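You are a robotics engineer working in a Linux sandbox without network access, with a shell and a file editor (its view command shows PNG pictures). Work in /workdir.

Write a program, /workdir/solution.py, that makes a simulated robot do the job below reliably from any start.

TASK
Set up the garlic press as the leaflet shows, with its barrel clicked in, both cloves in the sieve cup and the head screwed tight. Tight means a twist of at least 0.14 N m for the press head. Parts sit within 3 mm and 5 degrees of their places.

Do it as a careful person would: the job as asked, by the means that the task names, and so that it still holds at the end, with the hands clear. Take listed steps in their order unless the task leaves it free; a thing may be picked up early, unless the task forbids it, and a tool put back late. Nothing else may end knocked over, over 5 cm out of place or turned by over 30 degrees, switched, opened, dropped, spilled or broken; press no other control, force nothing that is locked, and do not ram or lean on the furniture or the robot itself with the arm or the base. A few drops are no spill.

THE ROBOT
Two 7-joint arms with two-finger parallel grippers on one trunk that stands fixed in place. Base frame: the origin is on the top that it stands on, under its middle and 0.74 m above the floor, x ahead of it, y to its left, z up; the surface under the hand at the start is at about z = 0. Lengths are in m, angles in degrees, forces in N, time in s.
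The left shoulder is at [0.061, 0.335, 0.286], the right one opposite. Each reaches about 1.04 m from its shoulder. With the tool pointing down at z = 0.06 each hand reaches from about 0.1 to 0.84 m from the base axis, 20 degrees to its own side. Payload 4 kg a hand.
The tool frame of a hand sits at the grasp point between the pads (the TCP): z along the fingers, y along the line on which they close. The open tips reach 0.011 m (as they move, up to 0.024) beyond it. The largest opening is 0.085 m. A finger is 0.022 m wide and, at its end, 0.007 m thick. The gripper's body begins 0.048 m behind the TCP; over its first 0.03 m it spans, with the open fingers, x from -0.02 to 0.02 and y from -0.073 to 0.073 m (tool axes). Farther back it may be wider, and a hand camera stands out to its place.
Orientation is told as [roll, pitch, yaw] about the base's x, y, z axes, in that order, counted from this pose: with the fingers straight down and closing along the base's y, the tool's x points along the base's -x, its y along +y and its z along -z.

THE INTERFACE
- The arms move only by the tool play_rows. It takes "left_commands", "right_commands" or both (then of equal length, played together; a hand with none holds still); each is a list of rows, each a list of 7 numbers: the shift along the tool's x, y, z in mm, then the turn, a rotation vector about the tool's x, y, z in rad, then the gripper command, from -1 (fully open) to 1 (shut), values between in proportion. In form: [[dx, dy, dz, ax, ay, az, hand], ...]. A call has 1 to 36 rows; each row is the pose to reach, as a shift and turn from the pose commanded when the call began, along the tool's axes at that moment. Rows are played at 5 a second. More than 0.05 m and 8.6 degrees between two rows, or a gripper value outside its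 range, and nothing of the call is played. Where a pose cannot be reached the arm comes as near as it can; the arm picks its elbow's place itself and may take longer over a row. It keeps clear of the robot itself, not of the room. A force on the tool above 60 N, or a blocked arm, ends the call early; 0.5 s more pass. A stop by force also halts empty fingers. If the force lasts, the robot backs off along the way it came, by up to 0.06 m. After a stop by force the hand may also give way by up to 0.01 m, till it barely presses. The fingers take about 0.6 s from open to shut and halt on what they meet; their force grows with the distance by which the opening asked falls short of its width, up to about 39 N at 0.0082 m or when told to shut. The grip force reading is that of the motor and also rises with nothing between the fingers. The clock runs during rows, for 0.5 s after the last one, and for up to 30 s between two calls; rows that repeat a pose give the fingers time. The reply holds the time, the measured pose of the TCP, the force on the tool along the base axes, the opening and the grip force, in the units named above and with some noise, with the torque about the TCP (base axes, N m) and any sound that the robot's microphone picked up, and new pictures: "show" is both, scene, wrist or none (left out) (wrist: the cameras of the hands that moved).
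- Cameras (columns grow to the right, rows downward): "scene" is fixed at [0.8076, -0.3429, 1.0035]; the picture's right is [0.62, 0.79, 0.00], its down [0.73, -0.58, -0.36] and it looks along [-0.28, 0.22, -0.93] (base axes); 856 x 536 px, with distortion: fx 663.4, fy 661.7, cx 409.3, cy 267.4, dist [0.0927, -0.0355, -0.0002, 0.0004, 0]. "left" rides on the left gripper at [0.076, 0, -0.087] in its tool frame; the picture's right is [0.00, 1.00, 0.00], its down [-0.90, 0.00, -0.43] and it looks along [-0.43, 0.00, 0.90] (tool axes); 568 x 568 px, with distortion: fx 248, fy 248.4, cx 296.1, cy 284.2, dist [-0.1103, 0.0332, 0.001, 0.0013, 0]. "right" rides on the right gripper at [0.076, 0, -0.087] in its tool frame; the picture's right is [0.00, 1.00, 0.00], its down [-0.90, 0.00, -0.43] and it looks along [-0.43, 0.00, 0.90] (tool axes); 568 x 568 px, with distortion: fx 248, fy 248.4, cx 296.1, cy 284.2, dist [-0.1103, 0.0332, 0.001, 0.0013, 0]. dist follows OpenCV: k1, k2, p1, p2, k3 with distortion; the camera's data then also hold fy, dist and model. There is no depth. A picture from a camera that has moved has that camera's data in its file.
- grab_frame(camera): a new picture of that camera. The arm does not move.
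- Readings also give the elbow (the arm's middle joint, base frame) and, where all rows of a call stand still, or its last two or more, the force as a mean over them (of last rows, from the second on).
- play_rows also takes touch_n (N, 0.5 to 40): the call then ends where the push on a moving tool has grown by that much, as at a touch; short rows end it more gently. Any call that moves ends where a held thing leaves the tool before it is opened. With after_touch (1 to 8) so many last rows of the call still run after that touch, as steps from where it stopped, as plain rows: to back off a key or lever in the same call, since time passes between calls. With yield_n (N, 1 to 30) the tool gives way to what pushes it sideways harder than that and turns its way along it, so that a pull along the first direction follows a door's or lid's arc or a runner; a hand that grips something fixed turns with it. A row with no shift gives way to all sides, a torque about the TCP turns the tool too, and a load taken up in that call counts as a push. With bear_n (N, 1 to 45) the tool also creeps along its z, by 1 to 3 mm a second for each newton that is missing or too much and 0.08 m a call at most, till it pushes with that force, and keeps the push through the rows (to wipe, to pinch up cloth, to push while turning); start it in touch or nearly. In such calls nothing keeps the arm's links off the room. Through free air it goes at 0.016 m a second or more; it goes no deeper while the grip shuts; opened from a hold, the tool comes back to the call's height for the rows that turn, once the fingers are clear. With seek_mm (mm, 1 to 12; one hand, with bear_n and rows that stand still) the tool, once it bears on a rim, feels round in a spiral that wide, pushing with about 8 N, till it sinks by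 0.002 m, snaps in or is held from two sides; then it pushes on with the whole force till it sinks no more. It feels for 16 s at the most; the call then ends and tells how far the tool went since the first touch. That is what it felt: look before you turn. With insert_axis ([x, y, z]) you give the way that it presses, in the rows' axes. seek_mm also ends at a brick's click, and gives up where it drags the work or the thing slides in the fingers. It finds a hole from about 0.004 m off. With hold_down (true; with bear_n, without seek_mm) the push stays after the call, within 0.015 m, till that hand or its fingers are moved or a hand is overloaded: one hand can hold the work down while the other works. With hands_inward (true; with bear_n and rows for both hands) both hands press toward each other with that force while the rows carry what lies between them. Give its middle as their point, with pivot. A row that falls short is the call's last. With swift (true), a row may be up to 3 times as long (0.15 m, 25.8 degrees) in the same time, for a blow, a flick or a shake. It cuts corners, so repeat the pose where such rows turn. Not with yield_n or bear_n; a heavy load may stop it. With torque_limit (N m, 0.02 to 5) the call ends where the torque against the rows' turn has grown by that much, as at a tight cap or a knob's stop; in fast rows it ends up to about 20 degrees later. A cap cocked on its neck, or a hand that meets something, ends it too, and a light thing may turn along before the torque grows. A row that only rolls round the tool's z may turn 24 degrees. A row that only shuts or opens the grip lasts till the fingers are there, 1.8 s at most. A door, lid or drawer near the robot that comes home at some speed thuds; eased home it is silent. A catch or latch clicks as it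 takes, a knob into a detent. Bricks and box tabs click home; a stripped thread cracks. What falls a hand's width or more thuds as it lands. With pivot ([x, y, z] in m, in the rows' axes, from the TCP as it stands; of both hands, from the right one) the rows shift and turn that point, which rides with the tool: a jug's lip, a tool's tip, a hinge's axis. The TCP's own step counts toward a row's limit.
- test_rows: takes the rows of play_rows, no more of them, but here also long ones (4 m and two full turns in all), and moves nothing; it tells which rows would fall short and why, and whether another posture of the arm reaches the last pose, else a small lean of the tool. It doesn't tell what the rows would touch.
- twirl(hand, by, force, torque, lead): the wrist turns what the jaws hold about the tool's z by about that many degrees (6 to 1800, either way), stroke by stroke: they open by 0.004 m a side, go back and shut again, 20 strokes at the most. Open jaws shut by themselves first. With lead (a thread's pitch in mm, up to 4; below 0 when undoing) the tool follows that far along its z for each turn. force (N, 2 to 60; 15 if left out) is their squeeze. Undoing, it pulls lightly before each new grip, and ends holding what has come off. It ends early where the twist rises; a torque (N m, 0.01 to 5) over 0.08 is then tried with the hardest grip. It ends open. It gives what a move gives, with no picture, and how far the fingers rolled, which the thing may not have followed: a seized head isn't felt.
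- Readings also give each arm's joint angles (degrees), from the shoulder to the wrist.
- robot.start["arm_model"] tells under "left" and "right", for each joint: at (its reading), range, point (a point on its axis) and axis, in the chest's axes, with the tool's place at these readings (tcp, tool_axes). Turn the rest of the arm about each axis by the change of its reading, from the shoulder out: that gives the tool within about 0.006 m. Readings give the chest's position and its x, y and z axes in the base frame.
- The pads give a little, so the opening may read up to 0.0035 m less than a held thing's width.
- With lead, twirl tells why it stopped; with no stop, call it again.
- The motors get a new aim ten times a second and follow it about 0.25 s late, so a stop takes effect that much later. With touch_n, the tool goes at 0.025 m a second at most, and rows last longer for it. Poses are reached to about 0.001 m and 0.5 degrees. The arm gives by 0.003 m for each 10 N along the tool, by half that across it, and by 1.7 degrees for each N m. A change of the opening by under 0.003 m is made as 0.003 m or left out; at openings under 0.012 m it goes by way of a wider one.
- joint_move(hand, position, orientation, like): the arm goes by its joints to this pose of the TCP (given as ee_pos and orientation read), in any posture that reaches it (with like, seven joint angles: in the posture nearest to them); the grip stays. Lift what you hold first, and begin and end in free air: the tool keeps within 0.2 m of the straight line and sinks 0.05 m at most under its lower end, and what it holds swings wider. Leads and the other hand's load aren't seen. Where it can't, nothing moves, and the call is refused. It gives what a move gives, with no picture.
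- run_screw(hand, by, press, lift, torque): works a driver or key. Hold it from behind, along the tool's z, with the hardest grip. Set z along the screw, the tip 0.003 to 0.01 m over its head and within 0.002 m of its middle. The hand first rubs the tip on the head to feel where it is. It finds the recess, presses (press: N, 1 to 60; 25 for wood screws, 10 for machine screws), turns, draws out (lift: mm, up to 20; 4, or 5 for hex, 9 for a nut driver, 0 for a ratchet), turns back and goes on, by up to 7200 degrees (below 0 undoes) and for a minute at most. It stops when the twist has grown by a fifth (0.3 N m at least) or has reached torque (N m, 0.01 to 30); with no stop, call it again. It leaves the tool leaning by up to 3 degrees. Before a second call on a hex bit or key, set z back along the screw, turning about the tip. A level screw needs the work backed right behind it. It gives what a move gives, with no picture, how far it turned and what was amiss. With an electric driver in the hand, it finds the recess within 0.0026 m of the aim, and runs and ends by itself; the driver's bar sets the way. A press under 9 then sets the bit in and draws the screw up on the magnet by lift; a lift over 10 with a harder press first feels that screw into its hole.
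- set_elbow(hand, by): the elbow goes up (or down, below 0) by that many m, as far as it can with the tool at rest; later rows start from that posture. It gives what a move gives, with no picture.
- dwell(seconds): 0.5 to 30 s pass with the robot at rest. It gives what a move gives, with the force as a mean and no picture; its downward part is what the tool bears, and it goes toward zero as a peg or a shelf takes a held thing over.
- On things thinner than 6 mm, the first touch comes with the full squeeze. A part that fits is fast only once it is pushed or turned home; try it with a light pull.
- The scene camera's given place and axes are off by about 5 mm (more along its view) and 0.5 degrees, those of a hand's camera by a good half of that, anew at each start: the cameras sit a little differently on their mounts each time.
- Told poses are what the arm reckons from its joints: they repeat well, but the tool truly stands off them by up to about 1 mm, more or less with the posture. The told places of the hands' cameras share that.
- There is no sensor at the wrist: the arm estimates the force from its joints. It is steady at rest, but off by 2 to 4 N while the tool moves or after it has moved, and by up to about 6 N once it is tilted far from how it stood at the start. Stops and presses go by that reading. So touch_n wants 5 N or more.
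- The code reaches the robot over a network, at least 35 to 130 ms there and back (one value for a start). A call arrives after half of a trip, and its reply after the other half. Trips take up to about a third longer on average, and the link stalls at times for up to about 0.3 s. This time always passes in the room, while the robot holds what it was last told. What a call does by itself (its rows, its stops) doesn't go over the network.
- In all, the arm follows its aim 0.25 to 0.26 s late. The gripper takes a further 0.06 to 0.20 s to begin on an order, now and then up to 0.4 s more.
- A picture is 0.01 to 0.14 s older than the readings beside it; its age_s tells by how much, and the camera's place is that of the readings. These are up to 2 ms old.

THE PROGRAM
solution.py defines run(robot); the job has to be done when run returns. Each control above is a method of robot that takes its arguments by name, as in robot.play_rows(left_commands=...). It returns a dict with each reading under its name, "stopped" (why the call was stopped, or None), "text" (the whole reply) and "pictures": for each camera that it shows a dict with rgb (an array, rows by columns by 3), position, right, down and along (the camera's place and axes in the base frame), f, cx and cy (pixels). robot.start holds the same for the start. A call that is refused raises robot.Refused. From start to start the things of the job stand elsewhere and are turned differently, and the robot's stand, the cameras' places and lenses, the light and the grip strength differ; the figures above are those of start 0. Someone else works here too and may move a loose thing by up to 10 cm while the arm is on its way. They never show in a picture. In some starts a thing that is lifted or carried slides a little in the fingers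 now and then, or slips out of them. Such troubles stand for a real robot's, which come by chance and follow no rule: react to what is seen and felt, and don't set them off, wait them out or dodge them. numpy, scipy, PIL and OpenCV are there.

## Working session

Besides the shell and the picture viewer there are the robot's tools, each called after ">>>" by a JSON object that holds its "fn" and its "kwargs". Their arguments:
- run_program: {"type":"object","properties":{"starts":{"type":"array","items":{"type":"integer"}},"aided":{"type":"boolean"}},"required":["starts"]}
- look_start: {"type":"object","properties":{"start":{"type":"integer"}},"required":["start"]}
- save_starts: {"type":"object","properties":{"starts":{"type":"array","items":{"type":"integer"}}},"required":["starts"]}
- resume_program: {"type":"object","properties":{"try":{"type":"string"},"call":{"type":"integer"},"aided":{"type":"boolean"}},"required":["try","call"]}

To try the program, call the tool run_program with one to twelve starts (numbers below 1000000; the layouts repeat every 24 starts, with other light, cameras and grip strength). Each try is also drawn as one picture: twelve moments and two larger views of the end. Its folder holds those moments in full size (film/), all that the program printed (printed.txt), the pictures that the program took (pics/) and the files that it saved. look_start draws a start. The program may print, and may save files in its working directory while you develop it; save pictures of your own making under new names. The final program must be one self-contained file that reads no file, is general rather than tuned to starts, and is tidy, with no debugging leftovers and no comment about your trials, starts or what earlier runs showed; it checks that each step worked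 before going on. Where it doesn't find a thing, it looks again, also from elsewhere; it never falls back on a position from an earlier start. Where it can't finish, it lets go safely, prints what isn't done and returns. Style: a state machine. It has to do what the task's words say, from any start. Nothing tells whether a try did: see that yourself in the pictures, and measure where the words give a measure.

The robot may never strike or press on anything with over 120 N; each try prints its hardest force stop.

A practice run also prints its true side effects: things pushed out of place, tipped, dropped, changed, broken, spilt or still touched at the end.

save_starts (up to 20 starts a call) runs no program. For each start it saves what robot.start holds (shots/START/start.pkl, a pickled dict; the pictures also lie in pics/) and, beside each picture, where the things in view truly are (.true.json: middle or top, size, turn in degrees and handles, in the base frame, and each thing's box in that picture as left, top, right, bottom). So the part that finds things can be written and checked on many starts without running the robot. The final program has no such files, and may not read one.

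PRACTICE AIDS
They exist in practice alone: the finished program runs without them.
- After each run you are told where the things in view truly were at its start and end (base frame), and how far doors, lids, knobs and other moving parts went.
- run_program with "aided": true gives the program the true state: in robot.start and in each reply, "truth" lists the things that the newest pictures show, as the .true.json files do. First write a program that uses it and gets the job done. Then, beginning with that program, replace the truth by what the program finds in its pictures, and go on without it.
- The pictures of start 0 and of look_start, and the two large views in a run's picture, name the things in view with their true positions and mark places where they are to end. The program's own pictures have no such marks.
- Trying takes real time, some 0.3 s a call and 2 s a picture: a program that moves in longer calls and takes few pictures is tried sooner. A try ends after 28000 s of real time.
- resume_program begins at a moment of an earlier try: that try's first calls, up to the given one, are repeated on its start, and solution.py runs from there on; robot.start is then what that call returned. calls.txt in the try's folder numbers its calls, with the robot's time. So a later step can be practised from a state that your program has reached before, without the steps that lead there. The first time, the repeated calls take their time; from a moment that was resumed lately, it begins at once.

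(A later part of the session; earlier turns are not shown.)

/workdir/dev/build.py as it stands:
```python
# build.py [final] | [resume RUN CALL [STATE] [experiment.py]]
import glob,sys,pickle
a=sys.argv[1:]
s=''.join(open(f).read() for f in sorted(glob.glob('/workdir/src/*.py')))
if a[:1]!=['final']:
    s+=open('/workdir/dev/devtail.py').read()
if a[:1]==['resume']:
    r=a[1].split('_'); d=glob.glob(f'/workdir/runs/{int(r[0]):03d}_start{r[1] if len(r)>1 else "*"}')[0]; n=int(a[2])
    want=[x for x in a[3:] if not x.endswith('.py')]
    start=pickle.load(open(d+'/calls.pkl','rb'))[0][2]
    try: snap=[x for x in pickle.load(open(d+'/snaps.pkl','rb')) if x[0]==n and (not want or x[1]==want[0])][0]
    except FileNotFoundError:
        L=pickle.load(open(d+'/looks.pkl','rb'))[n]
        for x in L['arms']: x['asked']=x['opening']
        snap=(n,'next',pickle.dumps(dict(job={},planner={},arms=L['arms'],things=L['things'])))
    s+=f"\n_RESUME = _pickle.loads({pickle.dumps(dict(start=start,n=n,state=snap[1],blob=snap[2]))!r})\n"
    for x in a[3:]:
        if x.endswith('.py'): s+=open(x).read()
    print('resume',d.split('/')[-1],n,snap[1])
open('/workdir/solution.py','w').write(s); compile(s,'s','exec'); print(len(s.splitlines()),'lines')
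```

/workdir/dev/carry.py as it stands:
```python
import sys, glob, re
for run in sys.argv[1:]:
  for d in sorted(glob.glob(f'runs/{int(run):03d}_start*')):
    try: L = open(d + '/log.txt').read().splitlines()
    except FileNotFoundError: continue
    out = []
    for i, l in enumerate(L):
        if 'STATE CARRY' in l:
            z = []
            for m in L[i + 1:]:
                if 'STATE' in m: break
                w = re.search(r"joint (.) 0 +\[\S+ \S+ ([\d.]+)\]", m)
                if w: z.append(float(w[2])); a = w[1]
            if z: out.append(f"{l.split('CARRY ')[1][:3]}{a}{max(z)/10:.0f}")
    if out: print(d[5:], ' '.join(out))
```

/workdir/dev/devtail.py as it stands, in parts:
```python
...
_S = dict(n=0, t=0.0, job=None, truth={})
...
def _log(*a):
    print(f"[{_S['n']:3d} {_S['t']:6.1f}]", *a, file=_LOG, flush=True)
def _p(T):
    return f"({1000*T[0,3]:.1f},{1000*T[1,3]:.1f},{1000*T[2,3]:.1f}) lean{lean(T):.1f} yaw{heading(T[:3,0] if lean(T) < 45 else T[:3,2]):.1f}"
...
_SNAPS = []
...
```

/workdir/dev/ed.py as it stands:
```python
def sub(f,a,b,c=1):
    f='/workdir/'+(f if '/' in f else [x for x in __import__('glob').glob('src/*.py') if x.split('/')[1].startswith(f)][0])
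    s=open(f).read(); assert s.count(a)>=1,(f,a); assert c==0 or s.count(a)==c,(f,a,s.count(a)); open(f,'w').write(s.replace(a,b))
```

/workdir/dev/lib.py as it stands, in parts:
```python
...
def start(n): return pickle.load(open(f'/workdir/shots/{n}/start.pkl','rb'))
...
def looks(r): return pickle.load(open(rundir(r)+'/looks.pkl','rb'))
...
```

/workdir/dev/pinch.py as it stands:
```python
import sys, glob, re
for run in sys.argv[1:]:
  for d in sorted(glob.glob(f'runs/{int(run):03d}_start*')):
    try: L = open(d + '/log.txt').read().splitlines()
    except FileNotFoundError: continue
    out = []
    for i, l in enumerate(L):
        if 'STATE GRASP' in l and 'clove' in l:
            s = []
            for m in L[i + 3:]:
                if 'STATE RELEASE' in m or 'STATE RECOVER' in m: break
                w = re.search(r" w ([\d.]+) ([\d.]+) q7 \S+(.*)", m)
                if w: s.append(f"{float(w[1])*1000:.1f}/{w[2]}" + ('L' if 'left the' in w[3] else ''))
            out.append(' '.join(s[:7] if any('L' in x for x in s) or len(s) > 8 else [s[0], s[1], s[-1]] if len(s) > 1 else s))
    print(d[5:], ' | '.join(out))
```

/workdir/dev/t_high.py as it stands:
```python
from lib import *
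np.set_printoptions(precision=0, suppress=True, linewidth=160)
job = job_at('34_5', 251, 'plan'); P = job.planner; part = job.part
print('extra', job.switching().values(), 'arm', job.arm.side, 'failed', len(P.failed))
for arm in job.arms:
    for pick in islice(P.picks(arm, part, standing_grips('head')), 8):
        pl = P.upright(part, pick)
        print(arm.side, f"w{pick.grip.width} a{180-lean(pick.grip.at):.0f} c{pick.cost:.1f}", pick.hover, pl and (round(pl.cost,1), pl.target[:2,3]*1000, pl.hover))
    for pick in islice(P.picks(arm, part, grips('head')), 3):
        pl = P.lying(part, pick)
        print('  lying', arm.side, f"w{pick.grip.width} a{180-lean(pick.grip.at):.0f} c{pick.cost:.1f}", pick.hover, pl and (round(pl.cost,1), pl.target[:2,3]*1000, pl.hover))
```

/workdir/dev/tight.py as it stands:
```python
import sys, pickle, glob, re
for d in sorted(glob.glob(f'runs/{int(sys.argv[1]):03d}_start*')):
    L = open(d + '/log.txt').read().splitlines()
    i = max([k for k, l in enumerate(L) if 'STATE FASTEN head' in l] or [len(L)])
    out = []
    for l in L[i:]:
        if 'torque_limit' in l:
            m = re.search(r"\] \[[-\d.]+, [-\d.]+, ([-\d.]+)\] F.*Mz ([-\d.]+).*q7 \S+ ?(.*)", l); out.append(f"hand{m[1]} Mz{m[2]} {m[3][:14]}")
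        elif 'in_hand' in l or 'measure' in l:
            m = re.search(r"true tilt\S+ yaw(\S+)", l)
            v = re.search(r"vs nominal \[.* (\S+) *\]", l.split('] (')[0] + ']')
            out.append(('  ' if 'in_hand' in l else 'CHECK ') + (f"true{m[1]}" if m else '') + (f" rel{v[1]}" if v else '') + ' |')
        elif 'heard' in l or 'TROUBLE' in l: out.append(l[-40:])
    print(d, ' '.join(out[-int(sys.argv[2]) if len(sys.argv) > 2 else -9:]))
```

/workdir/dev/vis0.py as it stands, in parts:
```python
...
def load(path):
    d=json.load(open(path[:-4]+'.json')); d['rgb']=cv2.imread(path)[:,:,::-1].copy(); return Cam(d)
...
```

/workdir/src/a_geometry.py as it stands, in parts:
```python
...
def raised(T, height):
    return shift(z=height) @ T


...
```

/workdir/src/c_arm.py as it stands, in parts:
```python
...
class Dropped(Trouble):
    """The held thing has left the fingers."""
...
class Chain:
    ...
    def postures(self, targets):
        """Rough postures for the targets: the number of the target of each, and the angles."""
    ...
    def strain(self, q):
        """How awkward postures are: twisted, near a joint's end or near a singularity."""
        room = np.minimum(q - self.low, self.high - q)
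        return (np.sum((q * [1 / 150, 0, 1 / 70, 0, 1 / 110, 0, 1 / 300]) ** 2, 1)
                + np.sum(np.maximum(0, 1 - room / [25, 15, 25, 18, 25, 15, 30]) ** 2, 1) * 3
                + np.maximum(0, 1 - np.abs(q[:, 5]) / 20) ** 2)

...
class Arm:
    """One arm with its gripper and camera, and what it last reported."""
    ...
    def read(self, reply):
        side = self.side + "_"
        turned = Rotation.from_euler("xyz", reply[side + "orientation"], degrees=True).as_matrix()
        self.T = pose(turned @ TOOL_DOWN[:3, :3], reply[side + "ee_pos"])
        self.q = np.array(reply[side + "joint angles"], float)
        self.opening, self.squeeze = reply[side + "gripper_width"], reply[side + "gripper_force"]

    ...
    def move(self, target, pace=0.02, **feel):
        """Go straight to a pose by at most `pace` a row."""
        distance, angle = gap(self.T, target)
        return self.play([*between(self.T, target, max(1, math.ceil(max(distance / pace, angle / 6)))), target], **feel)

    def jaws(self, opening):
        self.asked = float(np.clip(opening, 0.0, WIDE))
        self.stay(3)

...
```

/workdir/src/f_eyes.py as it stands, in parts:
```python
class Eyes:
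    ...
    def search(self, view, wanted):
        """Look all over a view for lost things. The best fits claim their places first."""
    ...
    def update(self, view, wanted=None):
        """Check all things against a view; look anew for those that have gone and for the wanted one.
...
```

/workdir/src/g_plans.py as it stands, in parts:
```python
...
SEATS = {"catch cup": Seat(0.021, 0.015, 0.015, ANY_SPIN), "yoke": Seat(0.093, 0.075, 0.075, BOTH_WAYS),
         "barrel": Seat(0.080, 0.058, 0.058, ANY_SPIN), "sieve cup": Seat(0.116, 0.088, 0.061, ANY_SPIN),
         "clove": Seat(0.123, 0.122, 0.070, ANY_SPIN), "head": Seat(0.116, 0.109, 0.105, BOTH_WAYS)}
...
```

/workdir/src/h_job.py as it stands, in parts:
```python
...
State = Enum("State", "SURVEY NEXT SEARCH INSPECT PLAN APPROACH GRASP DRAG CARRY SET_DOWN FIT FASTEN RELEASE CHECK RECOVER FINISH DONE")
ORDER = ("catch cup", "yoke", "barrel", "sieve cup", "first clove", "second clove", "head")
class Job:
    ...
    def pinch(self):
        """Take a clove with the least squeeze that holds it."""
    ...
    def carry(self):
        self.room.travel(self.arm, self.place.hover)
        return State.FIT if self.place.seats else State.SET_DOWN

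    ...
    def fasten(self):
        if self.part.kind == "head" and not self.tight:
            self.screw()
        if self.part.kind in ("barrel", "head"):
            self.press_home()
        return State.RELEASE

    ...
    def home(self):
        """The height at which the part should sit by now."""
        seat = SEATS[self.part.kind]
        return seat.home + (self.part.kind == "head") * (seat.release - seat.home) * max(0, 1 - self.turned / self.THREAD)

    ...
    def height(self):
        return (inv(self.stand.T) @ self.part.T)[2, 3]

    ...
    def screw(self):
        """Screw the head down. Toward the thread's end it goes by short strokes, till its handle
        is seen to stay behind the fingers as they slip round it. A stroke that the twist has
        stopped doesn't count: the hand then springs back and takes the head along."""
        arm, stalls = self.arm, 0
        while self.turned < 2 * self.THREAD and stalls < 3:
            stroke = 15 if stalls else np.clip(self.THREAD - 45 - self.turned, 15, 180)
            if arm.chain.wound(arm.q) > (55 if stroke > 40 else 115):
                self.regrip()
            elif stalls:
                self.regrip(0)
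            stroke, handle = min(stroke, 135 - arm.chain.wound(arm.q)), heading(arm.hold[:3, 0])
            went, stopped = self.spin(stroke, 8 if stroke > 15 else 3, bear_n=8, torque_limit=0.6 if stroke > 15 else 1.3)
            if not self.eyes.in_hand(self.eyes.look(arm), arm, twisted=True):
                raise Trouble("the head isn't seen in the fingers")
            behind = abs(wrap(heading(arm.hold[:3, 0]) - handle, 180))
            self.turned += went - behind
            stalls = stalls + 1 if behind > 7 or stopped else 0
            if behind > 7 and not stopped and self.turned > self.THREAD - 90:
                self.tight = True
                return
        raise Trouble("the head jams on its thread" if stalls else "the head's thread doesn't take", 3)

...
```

```bash
cd /workdir && cat > tmp/e7.py <<'E'
import sys; sys.path.insert(0, 'dev')
from ed import sub
sub('h', '''        for opening in (0.0138, 0.012, 0.0104):
            arm.jaws(opening)
            if arm.squeeze > 1.2:
                return
            arm.jaws(opening + 0.004)
''', '''        for opening in (0.0138, 0.0128, 0.0118, 0.0108):
            arm.jaws(opening + 0.0035)
            arm.jaws(opening)
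            if arm.squeeze > 1.0:
                return
''')
sub('h', '''    def fasten(self):
        if self.part.kind == "head" and not self.tight:
''', '''    def fasten(self):
        """Screw or press the part home. A barrel that sticks high up is let go instead, so that it can sink."""
        if self.part.kind == "barrel" and self.height() > self.home() + 0.004:
            return State.RELEASE
        if self.part.kind == "head" and not self.tight:
''')
sub('h', "arm.move(raised(arm.T, -0.015), pace=0.002, touch_n=40)", "arm.move(raised(arm.T, -0.015), pace=0.001, touch_n=40)")
sub('g', "((-5, 0.0), (-3, 1.0), (-1, 2.5))", "((-5, 0.0), (-4, 0.5), (-3, 1.3), (-1, 3.0))")
sub('d', "def postures(self, arm, targets, near=None, costs=0.0, skip=(), each=2):", "def postures(self, arm, targets, near, costs, skip=(), laden=False):")
sub('d', '''        cost = arm.chain.strain(q) + np.broadcast_to(costs, len(targets))[which]
        if near is not None:
            cost += np.abs(q - near).max(1) / 200 + np.abs(q - near).sum(1) / 600
        given = Counter()
''', '''        swing = np.abs(q - near).max(1) / 200 + np.abs(q - near).sum(1) / 600
        cost = arm.chain.strain(q) + costs[which] + swing + 3 * laden * np.maximum(0, swing - 0.8)
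        given, each = Counter(), 2
''')
sub('g', "pick.hover, costs[good], (part,))", "pick.hover, costs[good], (part,), True)")
E
python tmp/e7.py && grep -n "postures(" src/*.py dev/*.py | grep -v "def \|chain.postures" | cut -c1-150; python dev/build.py && dev/py dev/t_high.py | grep -v lying | cut -c1-200; cat dev/t_plan.py | head -40
```

```text
src/g_plans.py:139:        for cost, number, q in room.postures(arm, np.array(tools), arm.q, np.array(costs), (part,)) if tools else ():
src/g_plans.py:155:        for cost, number, q in room.postures(arm, tools[good], pick.hover, costs[good], (part,), True) if len(good) else ():
src/g_plans.py:241:        for cost, number, q in room.postures(arm, tools[good], arm.q, costs[good]):
dev/t_spin.py:14:        ok=set(k for c,k,q in room.postures(arm,tools,None,0.0,(part,)))
dev/t_spin2.py:10:        for c,k,q in room.postures(arm,tools,None,0.0,(part,)):
2102 lines
extra dict_values([0.0, 1.0]) arm left failed 4
left w0.0252 a90 c2.9 [ 69.  66. -16.  30.   4.  74. -45.] (np.float64(7.8), array([128., 125.]), array([  31.,   70.,   30.,  124.,  -51.,   90., -154.]))
left w0.054 a90 c3.4 [ 74.  62.  -0.  38. -12.  70. -40.] (np.float64(7.6), array([ 223., -145.]), array([  91.,   65.,  -16.,   81.,   64.,   88., -154.]))
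left w0.0252 a75 c5.1 [ 60.  80. -15.   9. -18.  89. -29.] (np.float64(6.3), array([ 220., -211.]), array([ 45.,  54., -18., 131.,  24., -56.,  17.]))
left w0.0252 a75 c5.9 [ 60.  80. -15.   8. -18.  90. 151.] (np.float64(7.4), array([ 231., -140.]), array([ 91.,  58., -18.,  99.,  75.,  80.,  22.]))
left w0.0252 a90 c7.5 [ 34.  69. -55.  73.  18.  30. 144.] (np.float64(8.6), array([ 222., -140.]), array([ 82.,  63., -34.,  98.,  83.,  92.,  19.]))
right w0.0252 a75 c3.6 [-32.  16.  -0. 130.   1.  49.   1.] (np.float64(5.2), array([415., 272.]), array([ 59.,  54.,  -0., 111.,   1., -44.,  -0.]))
right w0.0252 a75 c4.2 [-16.  20.  -5. 128.  13.  52. 149.] (np.float64(6.5), array([ 166., -126.]), array([  2.,  52.,   1., 134., -50.,  57.,   5.]))
right w0.054 a75 c5.2 [-16.  19.  -6. 132.  13.  50. -33.] (np.float64(6.6), array([414., 274.]), array([ 69.,  57.,   0., 107., -29., -46.,   8.]))
right w0.054 a75 c5.5 [-16.  19.  -6. 132.  13.  50. 147.] (np.float64(7.1), array([ 220., -202.]), array([ 80.,  46.,  20., 119.,   8.,  57.,  24.]))
right w0.0252 a90 c7.6 [ 22.  37.  -7. 126.  29.  61.  96.] (np.float64(6.1), array([ 215., -203.]), array([ 77.,  52.,  -0., 116.,  25.,  70.,   5.]))
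right w0.0252 a90 c7.9 [ 39.  37.  16. 127.  19.  56. -69.] (np.float64(5.5), array([ 165., -128.]), array([  -2.,   69.,   14.,  136.,  -58.,   72., -151.]))
from lib import *
t=time.time()
for k in SEATS: g=grips(k); print(k,len(g),sum(len(x.spins) for x in g),sum(x.seats for x in g),round(time.time()-t,1))
for n in map(int,sys.argv[1:]):
    room=true_room(n); P=Planner(room)
    for a in room.arms: set_q(a,Room.PARKED)
    extra={a:0.0 for a in room.arms}
    for name in ['catch cup','yoke','barrel','sieve cup','first clove','second clove','head']:
        part=room.things[name]; out=[]
        for step in range(4):
            t=time.time()
            pick,place=P.plan(part,extra)
            if pick is None: out.append('FAIL'); break
            tool=part.T@inv(pick.hold)
            out.append(f"{pick.arm.side[0]} w{1000*pick.grip.width:.0f} a{lean(pick.grip.at)*-1+180:.0f} z{1000*(pick.grip.at@[0,0,finger_reach(pick.grip.width),1])[2]:.1f} tilt{180-lean(tool):.0f} c{pick.cost:.1f}+{place.cost:.1f} "+('SEAT' if place.seats else f'({place.target[0,3]:.2f},{place.target[1,3]:.2f}) lean{lean(place.target):.0f}')+f' {time.time()-t:.1f}s')
            extra={a:0.0 if a is pick.arm else 1.5 for a in room.arms}
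            room.put(part,place.target if place.seats else settled(part.shape,place.target),0.001)
            if place.seats: break
        print(n,f'{name:12s}',' -> '.join(out),flush=True)
        room.put(part,room.things['stand'].T@shift(z=SEATS[part.kind].home),0.0); part.seated=True
```

>>> {"fn": "run_program", "kwargs": {"starts": [1,3,4,7], "aided": true}}

```text
start 1: the program ran to its end; ended at 425 s after 239 calls; force stops 0; side effects: none; picture: runs/035_start1/film.png
truly, at the start (base frame, m): press stand middle [0.452, -0.216, 0.044], turned -95.0 degrees; steel catch cup middle [0.501, -0.063, 0.016], turned 105.0 degrees; press yoke middle [0.706, -0.064, 0.005], turned 47.0 degrees; steel sieve cup middle [0.85, -0.231, 0.022], turned -141.0 degrees; plump garlic clove middle [0.252, -0.045, 0.011], turned 6.0 degrees; plump garlic clove middle [0.289, -0.036, 0.011], turned 22.0 degrees; brass barrel middle [0.72, -0.248, 0.029], turned -80.0 degrees; press head middle [0.598, -0.246, 0.027], turned 102.0 degrees; leaflet middle [0.571, 0.219, 0.133], turned 5.0 degrees; white saucer middle [0.272, -0.041, 0.008], turned 13.0 degrees
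truly, at the end (base frame, m): press stand middle [0.452, -0.216, 0.044], turned -95.0 degrees; steel catch cup middle [0.452, -0.216, 0.031], turned 115.0 degrees; press yoke middle [0.452, -0.216, 0.075], turned 85.0 degrees; plump garlic clove middle [0.441, -0.213, 0.072], turned -78.0 degrees; brass barrel middle [0.452, -0.216, 0.087], turned -97.0 degrees; press head middle [0.452, -0.216, 0.14], turned 85.0 degrees
The garlic press is set up.
calls 239 robot 425s cpu 90s wall 468s

start 3: the program ran to its end; ended at 557 s after 285 calls; force stops 0; side effects: none; picture: runs/035_start3/film.png
truly, at the start (base frame, m): press stand middle [0.561, -0.182, 0.044], turned 172.0 degrees; steel catch cup middle [0.384, -0.188, 0.016], turned -116.0 degrees; press yoke middle [0.668, -0.037, 0.005], turned -21.0 degrees; steel sieve cup middle [0.847, -0.01, 0.022], turned -66.0 degrees; plump garlic clove middle [0.293, -0.041, 0.011], turned -12.0 degrees; plump garlic clove middle [0.331, -0.044, 0.011], turned 4.0 degrees; brass barrel middle [0.731, -0.271, 0.029], turned -75.0 degrees; press head middle [0.906, -0.284, 0.027], turned -57.0 degrees; leaflet middle [0.505, 0.168, 0.133], turned 3.0 degrees; white saucer middle [0.314, -0.043, 0.008], turned -4.0 degrees
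truly, at the end (base frame, m): press stand middle [0.561, -0.182, 0.044], turned 172.0 degrees; steel catch cup middle [0.561, -0.182, 0.031], turned -124.0 degrees; press yoke middle [0.561, -0.182, 0.075], turned 172.0 degrees; steel sieve cup middle [0.562, -0.182, 0.083], turned -110.0 degrees; plump garlic clove middle [0.566, -0.191, 0.072], turned -45.0 degrees; plump garlic clove middle [0.554, -0.179, 0.07], turned -32.0 degrees; brass barrel middle [0.561, -0.182, 0.087], turned -70.0 degrees; press head middle [0.561, -0.182, 0.14], turned 170.0 degrees
54:carry: the yoke slipped out of the fingers
The garlic press is set up.
calls 285 robot 557s cpu 119s wall 585s

start 4: the program ran to its end; ended at 542 s after 293 calls; force stops 0; side effects: none; picture: runs/035_start4/film.png
truly, at the start (base frame, m): press stand middle [0.228, 0.007, 0.044], turned -78.0 degrees; steel catch cup middle [0.086, 0.089, 0.016], turned -58.0 degrees; press yoke middle [0.316, -0.211, 0.005], turned -95.0 degrees; steel sieve cup middle [0.354, 0.034, 0.022], turned -128.0 degrees; plump garlic clove middle [0.237, 0.326, 0.011], turned -110.0 degrees; plump garlic clove middle [0.229, 0.289, 0.011], turned -94.0 degrees; brass barrel middle [0.115, -0.216, 0.029], turned -25.0 degrees; press head middle [0.153, -0.405, 0.027], turned -14.0 degrees; leaflet middle [0.57, 0.041, 0.133], turned -102.0 degrees; white saucer middle [0.232, 0.306, 0.008], turned -102.0 degrees
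truly, at the end (base frame, m): press stand middle [0.228, 0.007, 0.044], turned -78.0 degrees; press yoke middle [0.228, 0.007, 0.075], turned -78.0 degrees; brass barrel middle [0.228, 0.007, 0.087], turned -80.0 degrees; press head middle [0.228, 0.007, 0.14], turned -78.0 degrees
The garlic press is set up.
calls 293 robot 542s cpu 99s wall 584s

start 7: the program ran to its end; ended at 469 s after 247 calls; force stops 0; side effects: none; picture: runs/035_start7/film.png
truly, at the start (base frame, m): press stand middle [0.219, 0.022, 0.044], turned 13.0 degrees; steel catch cup middle [0.364, 0.113, 0.016], turned -87.0 degrees; press yoke middle [0.472, -0.241, 0.005], turned -80.0 degrees; steel sieve cup middle [0.143, -0.265, 0.022], turned -84.0 degrees; plump garlic clove middle [0.217, 0.242, 0.011], turned -113.0 degrees; plump garlic clove middle [0.206, 0.206, 0.011], turned -97.0 degrees; brass barrel middle [0.088, -0.108, 0.029], turned 113.0 degrees; press head middle [0.234, -0.136, 0.027], turned 107.0 degrees; leaflet middle [0.553, 0.112, 0.133], turned -99.0 degrees; white saucer middle [0.211, 0.222, 0.008], turned -106.0 degrees
truly, at the end (base frame, m): press stand middle [0.219, 0.022, 0.044], turned 13.0 degrees; press yoke middle [0.219, 0.022, 0.075], turned -168.0 degrees; brass barrel middle [0.219, 0.022, 0.087], turned -170.0 degrees; press head middle [0.219, 0.022, 0.14], turned 11.0 degrees
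The garlic press is set up.
calls 247 robot 469s cpu 101s wall 535s
```

>>> {"fn": "run_program", "kwargs": {"starts": [8,13,14,16], "aided": true}}

```text
start 8: the program ran to its end; ended at 463 s after 248 calls; force stops 0; side effects: none; picture: runs/036_start8/film.png
truly, at the start (base frame, m): press stand middle [0.508, -0.172, 0.044], turned 104.0 degrees; steel catch cup middle [0.672, -0.221, 0.016], turned 162.0 degrees; press yoke middle [0.705, -0.061, 0.005], turned 124.0 degrees; steel sieve cup middle [0.915, -0.207, 0.022], turned 34.0 degrees; plump garlic clove middle [0.297, -0.164, 0.011], turned 15.0 degrees; plump garlic clove middle [0.332, -0.15, 0.011], turned 31.0 degrees; brass barrel middle [0.541, -0.024, 0.029], turned 166.0 degrees; press head middle [0.704, -0.319, 0.027], turned -81.0 degrees; leaflet middle [0.45, 0.197, 0.133], turned -8.0 degrees; white saucer middle [0.316, -0.157, 0.008], turned 22.0 degrees
truly, at the end (base frame, m): press stand middle [0.508, -0.172, 0.044], turned 104.0 degrees; steel catch cup middle [0.508, -0.172, 0.031], turned 145.0 degrees; press yoke middle [0.508, -0.172, 0.075], turned 104.0 degrees; plump garlic clove middle [0.502, -0.173, 0.07], turned -7.0 degrees; plump garlic clove middle [0.517, -0.173, 0.071], turned 46.0 degrees; brass barrel middle [0.508, -0.172, 0.087], turned 102.0 degrees; press head middle [0.508, -0.172, 0.14], turned 103.0 degrees
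The garlic press is set up.
calls 248 robot 463s cpu 96s wall 517s

start 13: the program ran to its end; ended at 437 s after 240 calls; force stops 0; side effects: none; picture: runs/036_start13/film.png
truly, at the start (base frame, m): press stand middle [0.531, -0.232, 0.044], turned 9.0 degrees; steel catch cup middle [0.473, -0.106, 0.016], turned -79.0 degrees; press yoke middle [0.749, -0.098, 0.005], turned 33.0 degrees; steel sieve cup middle [0.705, -0.233, 0.022], turned 144.0 degrees; plump garlic clove middle [0.258, -0.142, 0.011], turned 27.0 degrees; plump garlic clove middle [0.289, -0.121, 0.011], turned 43.0 degrees; brass barrel middle [0.731, -0.318, 0.029], turned 161.0 degrees; press head middle [0.915, -0.098, 0.027], turned 65.0 degrees; leaflet middle [0.6, 0.194, 0.133], turned -10.0 degrees
truly, at the end (base frame, m): press stand middle [0.531, -0.232, 0.044], turned 9.0 degrees; steel catch cup middle [0.531, -0.232, 0.031], turned -101.0 degrees; press yoke middle [0.531, -0.232, 0.075], turned 8.0 degrees; steel sieve cup middle [0.531, -0.232, 0.083], turned 145.0 degrees; plump garlic clove middle [0.528, -0.238, 0.075], turned -24.0 degrees; plump garlic clove middle [0.541, -0.229, 0.075], turned 7.0 degrees; brass barrel middle [0.531, -0.232, 0.087], turned -174.0 degrees; press head middle [0.531, -0.232, 0.14], turned 5.0 degrees
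The garlic press is set up.
calls 240 robot 437s cpu 99s wall 499s

start 14: the program ran to its end; ended at 492 s after 251 calls; force stops 0; side effects: none; picture: runs/036_start14/film.png
truly, at the start (base frame, m): press stand middle [0.7, -0.09, 0.044], turned -76.0 degrees; steel catch cup middle [0.411, -0.194, 0.016], turned 95.0 degrees; press yoke middle [0.456, -0.083, 0.005], turned 167.0 degrees; steel sieve cup middle [0.825, -0.195, 0.022], turned 35.0 degrees; plump garlic clove middle [0.251, -0.101, 0.011], turned -6.0 degrees; plump garlic clove middle [0.289, -0.1, 0.011], turned 10.0 degrees; brass barrel middle [0.496, -0.257, 0.029], turned -1.0 degrees; press head middle [0.784, -0.278, 0.027], turned -145.0 degrees; leaflet middle [0.663, 0.204, 0.133], turned 12.0 degrees; white saucer middle [0.272, -0.101, 0.008], turned 2.0 degrees
truly, at the end (base frame, m): press stand middle [0.7, -0.09, 0.044], turned -76.0 degrees; steel catch cup middle [0.7, -0.09, 0.031], turned 139.0 degrees; press yoke middle [0.7, -0.09, 0.075], turned 104.0 degrees; plump garlic clove middle [0.703, -0.094, 0.071], turned -20.0 degrees; plump garlic clove middle [0.691, -0.085, 0.071], turned -151.0 degrees; brass barrel middle [0.7, -0.09, 0.087], turned 42.0 degrees; press head middle [0.7, -0.09, 0.14], turned 100.0 degrees
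The garlic press is set up.
calls 251 robot 492s cpu 96s wall 529s

start 16: the program ran to its end; ended at 471 s after 254 calls; force stops 0; side effects: none; picture: runs/036_start16/film.png
truly, at the start (base frame, m): press stand middle [0.509, -0.082, 0.044], turned 166.0 degrees; steel catch cup middle [0.374, 0.109, 0.016], turned -28.0 degrees; press yoke middle [0.718, -0.179, 0.005], turned -59.0 degrees; steel sieve cup middle [0.903, -0.106, 0.022], turned 81.0 degrees; plump garlic clove middle [0.244, -0.172, 0.011], turned 27.0 degrees; plump garlic clove middle [0.276, -0.15, 0.011], turned 43.0 degrees; brass barrel middle [0.584, -0.228, 0.029], turned 6.0 degrees; press head middle [0.87, -0.245, 0.027], turned 142.0 degrees; leaflet middle [0.668, 0.187, 0.133], turned -15.0 degrees; white saucer middle [0.262, -0.16, 0.008], turned 35.0 degrees
truly, at the end (base frame, m): press stand middle [0.509, -0.082, 0.044], turned 166.0 degrees; steel catch cup middle [0.509, -0.082, 0.031], turned -26.0 degrees; press yoke middle [0.509, -0.082, 0.075], turned -14.0 degrees; steel sieve cup middle [0.509, -0.081, 0.083], turned 122.0 degrees; plump garlic clove middle [0.509, -0.09, 0.077], turned -7.0 degrees; plump garlic clove middle [0.513, -0.074, 0.072], turned 64.0 degrees; brass barrel middle [0.509, -0.082, 0.087], turned 44.0 degrees; press head middle [0.509, -0.082, 0.14], turned 162.0 degrees
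The garlic press is set up.
calls 254 robot 471s cpu 81s wall 498s
```

```bash
cd /workdir && python dev/tight.py 35 5;  python dev/tight.py 36 5; python dev/pinch.py 35 36; python dev/carry.py 35 36
```

```text
runs/035_start1 hand85.6 Mz0.41    true85.0 rel-179.9 | hand70.7 Mz0.36    true85.0 rel164.7 | CHECK true85.0 |
runs/035_start3 hand164.6 Mz1.02    true170.0 rel-5.2 | hand149.5 Mz0.85    true170.0 rel-21.4 | CHECK true170.0 |
runs/035_start4 hand101.6 Mz0.5    true-78.0 rel0. | hand86.1 Mz0.44    true-78.0 rel-15.5 | CHECK true-78.0 |
runs/035_start7 hand12.6 Mz0.02    true13.0 rel0.3 | hand-1.9 Mz0.23    true11.0 rel-13.1 | CHECK true11.0 |
runs/036_start13 hand-176.6 Mz0.37    true5.0 rel179. | hand168.5 Mz0.3    true5.0 rel162.8 | CHECK true5.0 |
runs/036_start14 hand101.9 Mz0.25    true102.0 rel-0.3 | hand87.7 Mz0.67    true99.0 rel-11.8 | CHECK true100.0 |
runs/036_start16 hand163.8 Mz0.16    true165.0 rel-1.1 | hand149.5 Mz0.51    true162.0 rel-12.9 | CHECK true162.0 |
runs/036_start8 hand103.5 Mz0.38    true104.0 rel0.2 | hand88.9 Mz0.47    true103.0 rel-14. | CHECK true103.0 |
035_start1 17.7/0.0 14.5/2.6 14.5/2.6 | 17.7/0.0 14.7/1.3 14.7/0.9
035_start3 17.7/0.0 14.5/2.5 14.5/2.8 | 17.2/0.0 14.8/3.2 14.8/2.9
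035_start4 17.2/0.1 14.4/0.1 17.2/0.0 12.7/0.2L 15.6/0.0 12.3/1.5 12.3/2.4 | 17.2/0.1 14.8/3.7 14.8/3.2
035_start7 17.7/0.1 14.4/2.2 14.4/2.2 | 17.7/0.0 14.4/3.4 14.4/3.4
036_start13 17.3/0.1 15.0/5.9 15.0/6.0 | 17.3/0.1 15.0/0.9 17.3/0.1 14.3/5.6 14.3/4.8 14.3/5.2 14.3/5.5
036_start14 17.1/0.1 14.3/3.2 14.3/2.6 | 17.5/0.0 14.7/1.5 14.7/1.4
036_start16 17.5/0.1 14.8/4.4 14.8/4.3 | 17.5/0.1 14.4/2.2 14.4/2.2
036_start8 17.6/0.1 14.4/2.5 14.4/2.0 | 17.6/0.0 14.4/1.2 14.4/1.8
035_start1 catr15 yokr13 barr16 sier20 firr17 secr18 hear9 hear18
035_start3 catr15 yokr10 yokr13 barr16 sier20 firr17 secr17 hear7 hear9 hear17
035_start4 catr15 yokr13 barr9 barl16 siel20 firl17 secr17 hear9 heal17
035_start7 catl15 yokl13 barl16 siel21 firl18 secl18 heal12 heal18
036_start13 catr15 yokr13 barr16 sier20 firr17 secr17 hear9 hear18
036_start14 catr15 yokr13 barr16 sier21 firr17 secr18 hear9 hear17
036_start16 catr15 yokr13 barr16 sier20 firr18 secr18 hear9 hear17
036_start8 catr15 yokr13 barr16 sier20 firr18 secr18 hear9 hear18
```

```bash
cd /workdir
cat > dev/slips.py <<'E'
import sys, glob, re, pickle, numpy as np
for run in sys.argv[1:]:
  for d in sorted(glob.glob(f'runs/{int(run):03d}_start*')):
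    try: L = open(d + '/log.txt').read().splitlines(); looks = pickle.load(open(d + '/looks.pkl', 'rb'))
    except Exception: continue
    out = []
    for i, l in enumerate(L):
        if 'TROUBLE' in l and 'Dropped' in l:
            m = re.search(r"\] +(\w+) . .*?\[([-\d.]+), ([-\d.]+), ([-\d.]+)\] \[", L[i - 1])
            out.append(f"{l.split('TROUBLE ')[1].split()[0]}:{re.search('the (.*) slipped', l)[1]} {m[1]} z{m[4]}")
    first, last = {}, {}
    for n in sorted(looks):
        for t in looks[n]['truth']:
            if t['name'] in ('leaflet', 'white saucer', 'press stand'): first.setdefault(t['name'], t['centre']); last[t['name']] = t['centre']
    out += [f"MOVED {k} {1000*np.linalg.norm(np.subtract(last[k], first[k])):.0f}" for k in first if np.linalg.norm(np.subtract(last[k], first[k])) > 0.002]
    if out: print(d[5:], ' | '.join(out))
E
python dev/slips.py 28 29 30 31 34 35 36; cat src/b_things.py
```

```text
028_start0 MOVED white saucer 4
028_start5 fit:catch cup play_ z87.1 | grasp:catch cup play_ z87.2
029_start5 carry:yoke joint z96.9 | grasp:sieve cup play_ z87.5
030_start20 carry:catch cup joint z100.7 | grasp:yoke play_ z59.0 | grasp:yoke play_ z59.5
030_start6 grasp:yoke play_ z58.0
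031_start10 MOVED press stand 90
034_start5 carry:yoke joint z134.6 | MOVED press stand 69
035_start3 carry:yoke joint z97.1
035_start7 MOVED white saucer 3
036_start13 MOVED white saucer 3


# ----------------------------------------------------------------------------
# The things of the job and the robot's fixed parts (mm)
# ----------------------------------------------------------------------------

def post(x):
    return Turned([(0, 15), (9, 15), (9, 70), (4.9, 70), (4.9, 84), (2.9, 88), (0, 88)], at=shift(x))


def cup(foot, mouth, height, wall):
    return Shape(Turned([(0, 0), (foot, 0), (mouth, height), (mouth - wall, height), (foot - wall + 0.3, wall), (0, wall)],
                        tint="steel", creases=True, lip=(2, 3)))


YOKE_SIDE = [(74, 8), (66, 16), (44, 16), (22, 36), (-22, 36), (-44, 16), (-66, 16), (-74, 8)]
YOKE_HOLES = [ring(28.5, 6), ring(5.7, 8) + (60, 0), ring(5.7, 8) - (60, 0)]

SHAPES = {
    "leaflet": Shape(box(-210, 210, 0, 1, 0, 306, at=shift(y=-0.093) @ turn(0, -30)),
                     Slab([[(-90, 0), (96, 0), (62, 260)]], -210, 210, at=turn(1, 90) @ turn(2, 90), shows=False)),
    "stand": Shape(box(-84.7, 84.7, -54.7, 54.7, 4.5, 13.7, tint="green"), post(0.06), post(-0.06),
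                   box(-82, 82, -52, 52, 0, 15, shows=False), Slab([ring(27, 16), ring(24, 16)], 15, 21, shows=False)),
    "saucer": Shape(Turned([(0, 0), (36, 0), (54.5, 10.3), (54, 12.5), (51.5, 15), (49.5, 13.5), (37.5, 4), (0, 4)],
                           tint="pale")),
    "catch cup": cup(22.4, 27.1, 32, 1.5),
    "yoke": Shape(Slab([YOKE_SIDE + [(-x, -y) for x, y in YOKE_SIDE], *YOKE_HOLES], -5, 5, tint="green")),
    "barrel": Shape(Turned([(15.3, 0), (21.7, 0), (21.7, 23.3), (28.5, 23.3), (28.5, 26.2), (23, 26.2), (23, 56.8),
                            (21.2, 58), (21.2, 3), (15.3, 3)], tint="brass", creases=True),
                    Slab([ring(25.5, 12), ring(21.2, 12)], 10, 23, tint="brass", shows=False)),
    "sieve cup": cup(20, 20, 44, 1.2),
    "clove": Shape(Turned([(0, -13.5), (4.6, -12.6), (6.6, -9), (7.2, -4), (6.6, 1), (4.6, 6), (2, 10.5), (0, 13.5)],
                          at=turn(1, 90), tint="garlic")),
    "head": Shape(Turned([(0, 11), (24, 11), (24, 0), (27, 0), (27, 14.5), (12.6, 14.5), (12.6, 32.5), (0, 32.5)], tint="brass"),
                  rod(17.5, 1, 11, shows=False), rod(4.7, 32.5, 60, shows=False),
                  rod(6, -26.3, 26.3, at=shift(z=0.064) @ turn(1, 90))),
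}

# The ways in which a thing can rest on the table, the usual one first, each with the
# turn about the vertical (degrees) after which it looks the same again.
FLAT, OVER = np.eye(4), turn(1, 180)
RESTS = {"stand": [(FLAT, 180)], "saucer": [(FLAT, 0)], "yoke": [(FLAT, 180)],
         "clove": [(FLAT, 360), (turn(1, 30), 360)], "catch cup": [(FLAT, 0), (turn(1, 81.1), 360), (OVER, 0)],
         "sieve cup": [(FLAT, 0), (turn(1, 90), 360), (OVER, 0)],
         "barrel": [(FLAT, 0), (turn(1, 100.2), 360), (turn(1, 73.1), 360), (OVER, 0)],
         "head": [(turn(1, 90), 360), (turn(0, 112), 360), (FLAT, 180)]}

MAST = Shape(rod(46, 0, 50), rod(36, 50, 90), box(-90, 75, -28, 28, 80, 115),
             box(-22, 16, -18, 18, 0, 900, at=shift(z=0.1) @ turn(1, -13)))


def finger_reach(opening):
    """How far (m) the fingertips lie beyond the TCP at an opening."""
    return 0.011 + math.sqrt(0.0572 ** 2 - (opening / 2 - 0.0055) ** 2) - 0.0436


@lru_cache(None)
def hand_shape(millimetres):
    """The gripper with its camera, in the tool frame, at an opening."""
    half, tip = millimetres / 2, 1000 * finger_reach(millimetres / 1000)
    knuckle = 58 + 0.22 * half
    across = turn(1, 90) @ turn(2, 90)
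    solids = [rod(38, -175, -92), box(-20, 20, -43, 43, -95, -65), box(-20, 20, -20, 20, -65, -56),
              box(-55, -30, -17, 17, -116, -78), box(30, 76, -46, 46, -162, -138),
              box(-13, 13, -22, 22, -25, 2, at=shift(0.076, 0, -0.087) @ turn(1, -25.6))]
    for side in (1, -1):
        pad = [(half, tip), (half, tip - 38), (half + 14, tip - 38), (half + 13, tip - 18), (half + 7, tip)]
        link = [(half - 1, tip - 38), (8, -80), (knuckle, -85), (knuckle + 3, -72), (half + 21, tip - 40)]
        for figure, width in ((pad, 11), (link, 19)):
            solids.append(Slab([[(side * y, z) for y, z in figure[::side]]], -width, width, at=across))
    return Shape(*solids)
```

```bash
cd /workdir && cat > dev/stress.py <<'E'

# ---- drop test (development only): let go of parts in mid-air, once each
import random as _random
_DROP = {}
_old_call = Arm.call
def _call(self, control, **k):
    r = _old_call(self, control, **k)
    job, part = _S['job'], self.load
    if part and not part.seated and not _RESUME and _SNAPS[-1][1] in ('carry', 'fit'):
        if not _DROP:
            g = _random.Random(repr(job.robot.start['right_joint angles']) + repr(job.robot.start['pictures']['scene']['position']))
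            _DROP.update({n: g.choice([1, 1, 2, 3, 4, 99, 99, 99]) for n in ORDER})
        _DROP[part.name] -= 1
        if _DROP[part.name] == 0 and (_SNAPS[-1][1] == 'carry' or job.height() > SEATS[part.kind].entry + 0.008):
            _log('DROPTEST', part.name, _p(part.T)); print('drop', part.name, _S['n'])
            self.load, asked = None, self.asked
            self.jaws(self.opening + 0.012); self.jaws(asked); self.load = part
            raise Dropped(f"the {part.name} slipped out of the fingers")
    return r
Arm.call = _call
E
python - <<'E'
import sys; sys.path.insert(0, 'dev')
from ed import sub
s = open('dev/build.py').read()
s = s.replace("if a[:1]==['resume']:", "if a[:1]==['stress']:\n    s+=open('/workdir/dev/stress.py').read()\nif a[:1]==['resume']:")
open('dev/build.py', 'w').write(s)
sub('h', "while self.turned < 2 * self.THREAD and stalls < 3:", "while self.turned < 2 * self.THREAD and stalls < 4:")
sub('h', "if behind > 7 and not stopped and self.turned > self.THREAD - 90:", "if behind > max(7, went - 4) and not stopped and self.turned > self.THREAD - 90:")
E
python dev/build.py stress
```

```text
2122 lines
```

>>> {"fn": "run_program", "kwargs": {"starts": [18,21,23,22], "aided": true}}

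```text
start 18: the program ran to its end; ended at 880 s after 411 calls; force stops 0; side effects: none; picture: runs/037_start18/film.png
truly, at the start (base frame, m): press stand middle [0.599, -0.177, 0.044], turned 6.0 degrees; steel catch cup middle [0.492, -0.058, 0.016], turned -139.0 degrees; press yoke middle [0.662, 0.01, 0.005], turned 168.0 degrees; steel sieve cup middle [0.873, -0.221, 0.022], turned 61.0 degrees; plump garlic clove middle [0.305, -0.218, 0.011], turned -46.0 degrees; plump garlic clove middle [0.335, -0.241, 0.011], turned -30.0 degrees; brass barrel middle [0.496, 0.032, 0.029], turned -19.0 degrees; press head middle [0.781, -0.315, 0.027], turned 75.0 degrees; leaflet middle [0.569, 0.215, 0.133], turned -5.0 degrees; white saucer middle [0.321, -0.231, 0.008], turned -38.0 degrees
truly, at the end (base frame, m): press stand middle [0.599, -0.177, 0.044], turned 6.0 degrees; press yoke middle [0.599, -0.177, 0.075], turned -174.0 degrees; brass barrel middle [0.599, -0.177, 0.087], turned 4.0 degrees; press head middle [0.599, -0.177, 0.14], turned -174.0 degrees
drop catch cup 29
31:carry: the catch cup slipped out of the fingers
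51:carry: the yoke slipped out of the fingers
drop barrel 98
100:carry: the barrel slipped out of the fingers
drop first clove 174
176:fit: the first clove slipped out of the fingers
184:plan: there is no way to take the second clove
187:plan: there is no way to take the second clove
190:plan: there is no way to take the second clove
drop head 247
249:carry: the head slipped out of the fingers
268:carry: the head slipped out of the fingers
296:inspect: the head has moved
350:carry: the head slipped out of the fingers
The garlic press is set up.
calls 411 robot 880s cpu 225s wall 888s

start 21: the program ran to its end; ended at 623 s after 318 calls; force stops 0; side effects: none; picture: runs/037_start21/film.png
truly, at the start (base frame, m): press stand middle [0.528, -0.009, 0.044], turned -166.0 degrees; steel catch cup middle [0.472, -0.313, 0.016], turned -166.0 degrees; press yoke middle [0.549, -0.159, 0.005], turned -172.0 degrees; steel sieve cup middle [0.768, -0.116, 0.022], turned -177.0 degrees; plump garlic clove middle [0.25, -0.144, 0.011], turned -5.0 degrees; plump garlic clove middle [0.287, -0.143, 0.011], turned 11.0 degrees; brass barrel middle [0.759, -0.244, 0.029], turned -30.0 degrees; press head middle [0.922, 0.004, 0.027], turned 103.0 degrees; leaflet middle [0.629, 0.202, 0.133], turned 6.0 degrees; white saucer middle [0.27, -0.144, 0.008], turned 2.0 degrees
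truly, at the end (base frame, m): press stand middle [0.528, -0.009, 0.044], turned -166.0 degrees; steel catch cup middle [0.477, 0.068, 0.024], turned 89.0 degrees; press yoke middle [0.528, -0.009, 0.075], turned -166.0 degrees; steel sieve cup middle [0.528, -0.009, 0.083], turned -31.0 degrees; plump garlic clove middle [0.477, 0.02, 0.021], turned -170.0 degrees; plump garlic clove middle [0.524, -0.012, 0.071], turned 44.0 degrees; brass barrel middle [0.528, -0.009, 0.087], turned 75.0 degrees; press head middle [0.922, 0.004, 0.027], turned 103.0 degrees
drop catch cup 27
29:carry: the catch cup slipped out of the fingers
drop yoke 48
50:carry: the yoke slipped out of the fingers
60:check: the yoke doesn't sit where it should
drop barrel 100
102:carry: the barrel slipped out of the fingers
113:check: the barrel doesn't sit where it should
drop sieve cup 178
180:carry: the sieve cup slipped out of the fingers
drop first clove 226
228:carry: the first clove slipped out of the fingers
273:grasp: there is no clove between the fingers
280:plan: a move of the right arm was refused: it found no way there; nothing moved
283:plan: there is no way to take the first clove
286:plan: there is no way to take the first clove
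289:plan: there is no way to take the first clove
292:plan: there is no way to take the first clove
301:approach: the first clove or a neighbour has moved
307:plan: there is no way to take the first clove
315:approach: the first clove or a neighbour has moved
Not done: the first clove is not in place; the head is not in place; the head is not tight. Last trouble: the first clove or a neighbour has moved
calls 317 robot 623s cpu 173s wall 625s

start 23: the program ran to its end; ended at 317 s after 160 calls; force stops 0; side effects: none; picture: runs/037_start23/film.png
truly, at the start (base frame, m): press stand middle [0.457, -0.178, 0.044], turned -123.0 degrees; steel catch cup middle [0.649, -0.107, 0.016], turned -137.0 degrees; press yoke middle [0.679, 0.012, 0.005], turned -4.0 degrees; steel sieve cup middle [0.591, -0.265, 0.022], turned -100.0 degrees; plump garlic clove middle [0.233, -0.071, 0.011], turned 29.0 degrees; plump garlic clove middle [0.264, -0.049, 0.011], turned 45.0 degrees; brass barrel middle [0.442, 0.01, 0.029], turned -71.0 degrees; press head middle [0.894, -0.242, 0.027], turned -159.0 degrees; leaflet middle [0.606, 0.21, 0.133], turned 2.0 degrees; white saucer middle [0.25, -0.06, 0.008], turned 36.0 degrees
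truly, at the end (base frame, m): press stand middle [0.457, -0.178, 0.044], turned -123.0 degrees; steel catch cup middle [0.457, -0.178, 0.031], turned -110.0 degrees; press yoke middle [0.456, -0.178, 0.075], turned -123.0 degrees; steel sieve cup middle [0.457, -0.178, 0.083], turned -87.0 degrees; plump garlic clove middle [0.233, -0.071, 0.011], turned 29.0 degrees; plump garlic clove middle [0.264, -0.049, 0.011], turned 45.0 degrees; brass barrel middle [0.456, -0.178, 0.087], turned -62.0 degrees; press head middle [0.894, -0.242, 0.027], turned -159.0 degrees
drop yoke 51
53:carry: the yoke slipped out of the fingers
134:plan: there is no way to take the second clove
137:plan: there is no way to take the second clove
140:plan: there is no way to take the second clove
143:plan: there is no way to take the second clove
146:plan: there is no way to take the second clove
149:plan: there is no way to take the second clove
152:plan: there is no way to take the second clove
155:plan: there is no way to take the second clove
Not done: the first clove is not in place; the second clove is not in place; the head is not in place; the head is not tight. Last trouble: there is no way to take the second clove
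calls 160 robot 316s cpu 108s wall 343s

start 22: the program ran to its end; ended at 357 s after 176 calls; force stops 0; side effects: none; picture: runs/037_start22/film.png
truly, at the start (base frame, m): press stand middle [0.259, 0.055, 0.044], turned 81.0 degrees; steel catch cup middle [0.198, 0.24, 0.016], turned 87.0 degrees; press yoke middle [0.344, -0.212, 0.005], turned -73.0 degrees; steel sieve cup middle [0.232, -0.096, 0.022], turned 54.0 degrees; plump garlic clove middle [0.257, 0.422, 0.011], turned -70.0 degrees; plump garlic clove middle [0.274, 0.388, 0.011], turned -54.0 degrees; brass barrel middle [0.085, -0.149, 0.029], turned 159.0 degrees; press head middle [0.126, -0.006, 0.027], turned -40.0 degrees; leaflet middle [0.567, 0.181, 0.133], turned -72.0 degrees; white saucer middle [0.266, 0.404, 0.008], turned -63.0 degrees
truly, at the end (base frame, m): press stand middle [0.259, 0.055, 0.044], turned 81.0 degrees; steel catch cup middle [0.259, 0.055, 0.031], turned 75.0 degrees; press yoke middle [0.259, 0.056, 0.075], turned 81.0 degrees; steel sieve cup middle [0.521, -0.065, 0.02], turned 3.0 degrees; plump garlic clove middle [0.257, 0.422, 0.011], turned -70.0 degrees; plump garlic clove middle [0.274, 0.388, 0.011], turned -54.0 degrees; brass barrel middle [0.259, 0.056, 0.087], turned 143.0 degrees; press head middle [0.126, -0.006, 0.027], turned -40.0 degrees
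drop catch cup 28
30:carry: the catch cup slipped out of the fingers
drop barrel 88
90:fit: the barrel slipped out of the fingers
102:check: the barrel doesn't sit where it should
drop sieve cup 145
147:carry: the sieve cup slipped out of the fingers
152:plan: there is no way to take the sieve cup
155:inspect: the sieve cup has moved
158:plan: there is no way to take the sieve cup
159:inspect: no camera can be brought there
160:inspect: no camera can be brought there
161:inspect: no camera can be brought there
162:inspect: no camera can be brought there
163:inspect: no camera can be brought there
164:inspect: no camera can be brought there
165:inspect: no camera can be brought there
166:inspect: no camera can be brought there
167:inspect: no camera can be brought there
168:inspect: no camera can be brought there
169:inspect: no camera can be brought there
170:inspect: no camera can be brought there
171:inspect: no camera can be brought there
172:inspect: no camera can be brought there
173:inspect: no camera can be brought there
174:inspect: no camera can be brought there
Not done: the sieve cup is not in place; the first clove is not in place; the second clove is not in place; the head is not in place; the head is not tight. Last trouble: no camera can be brought there
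calls 176 robot 356s cpu 106s wall 359s
```

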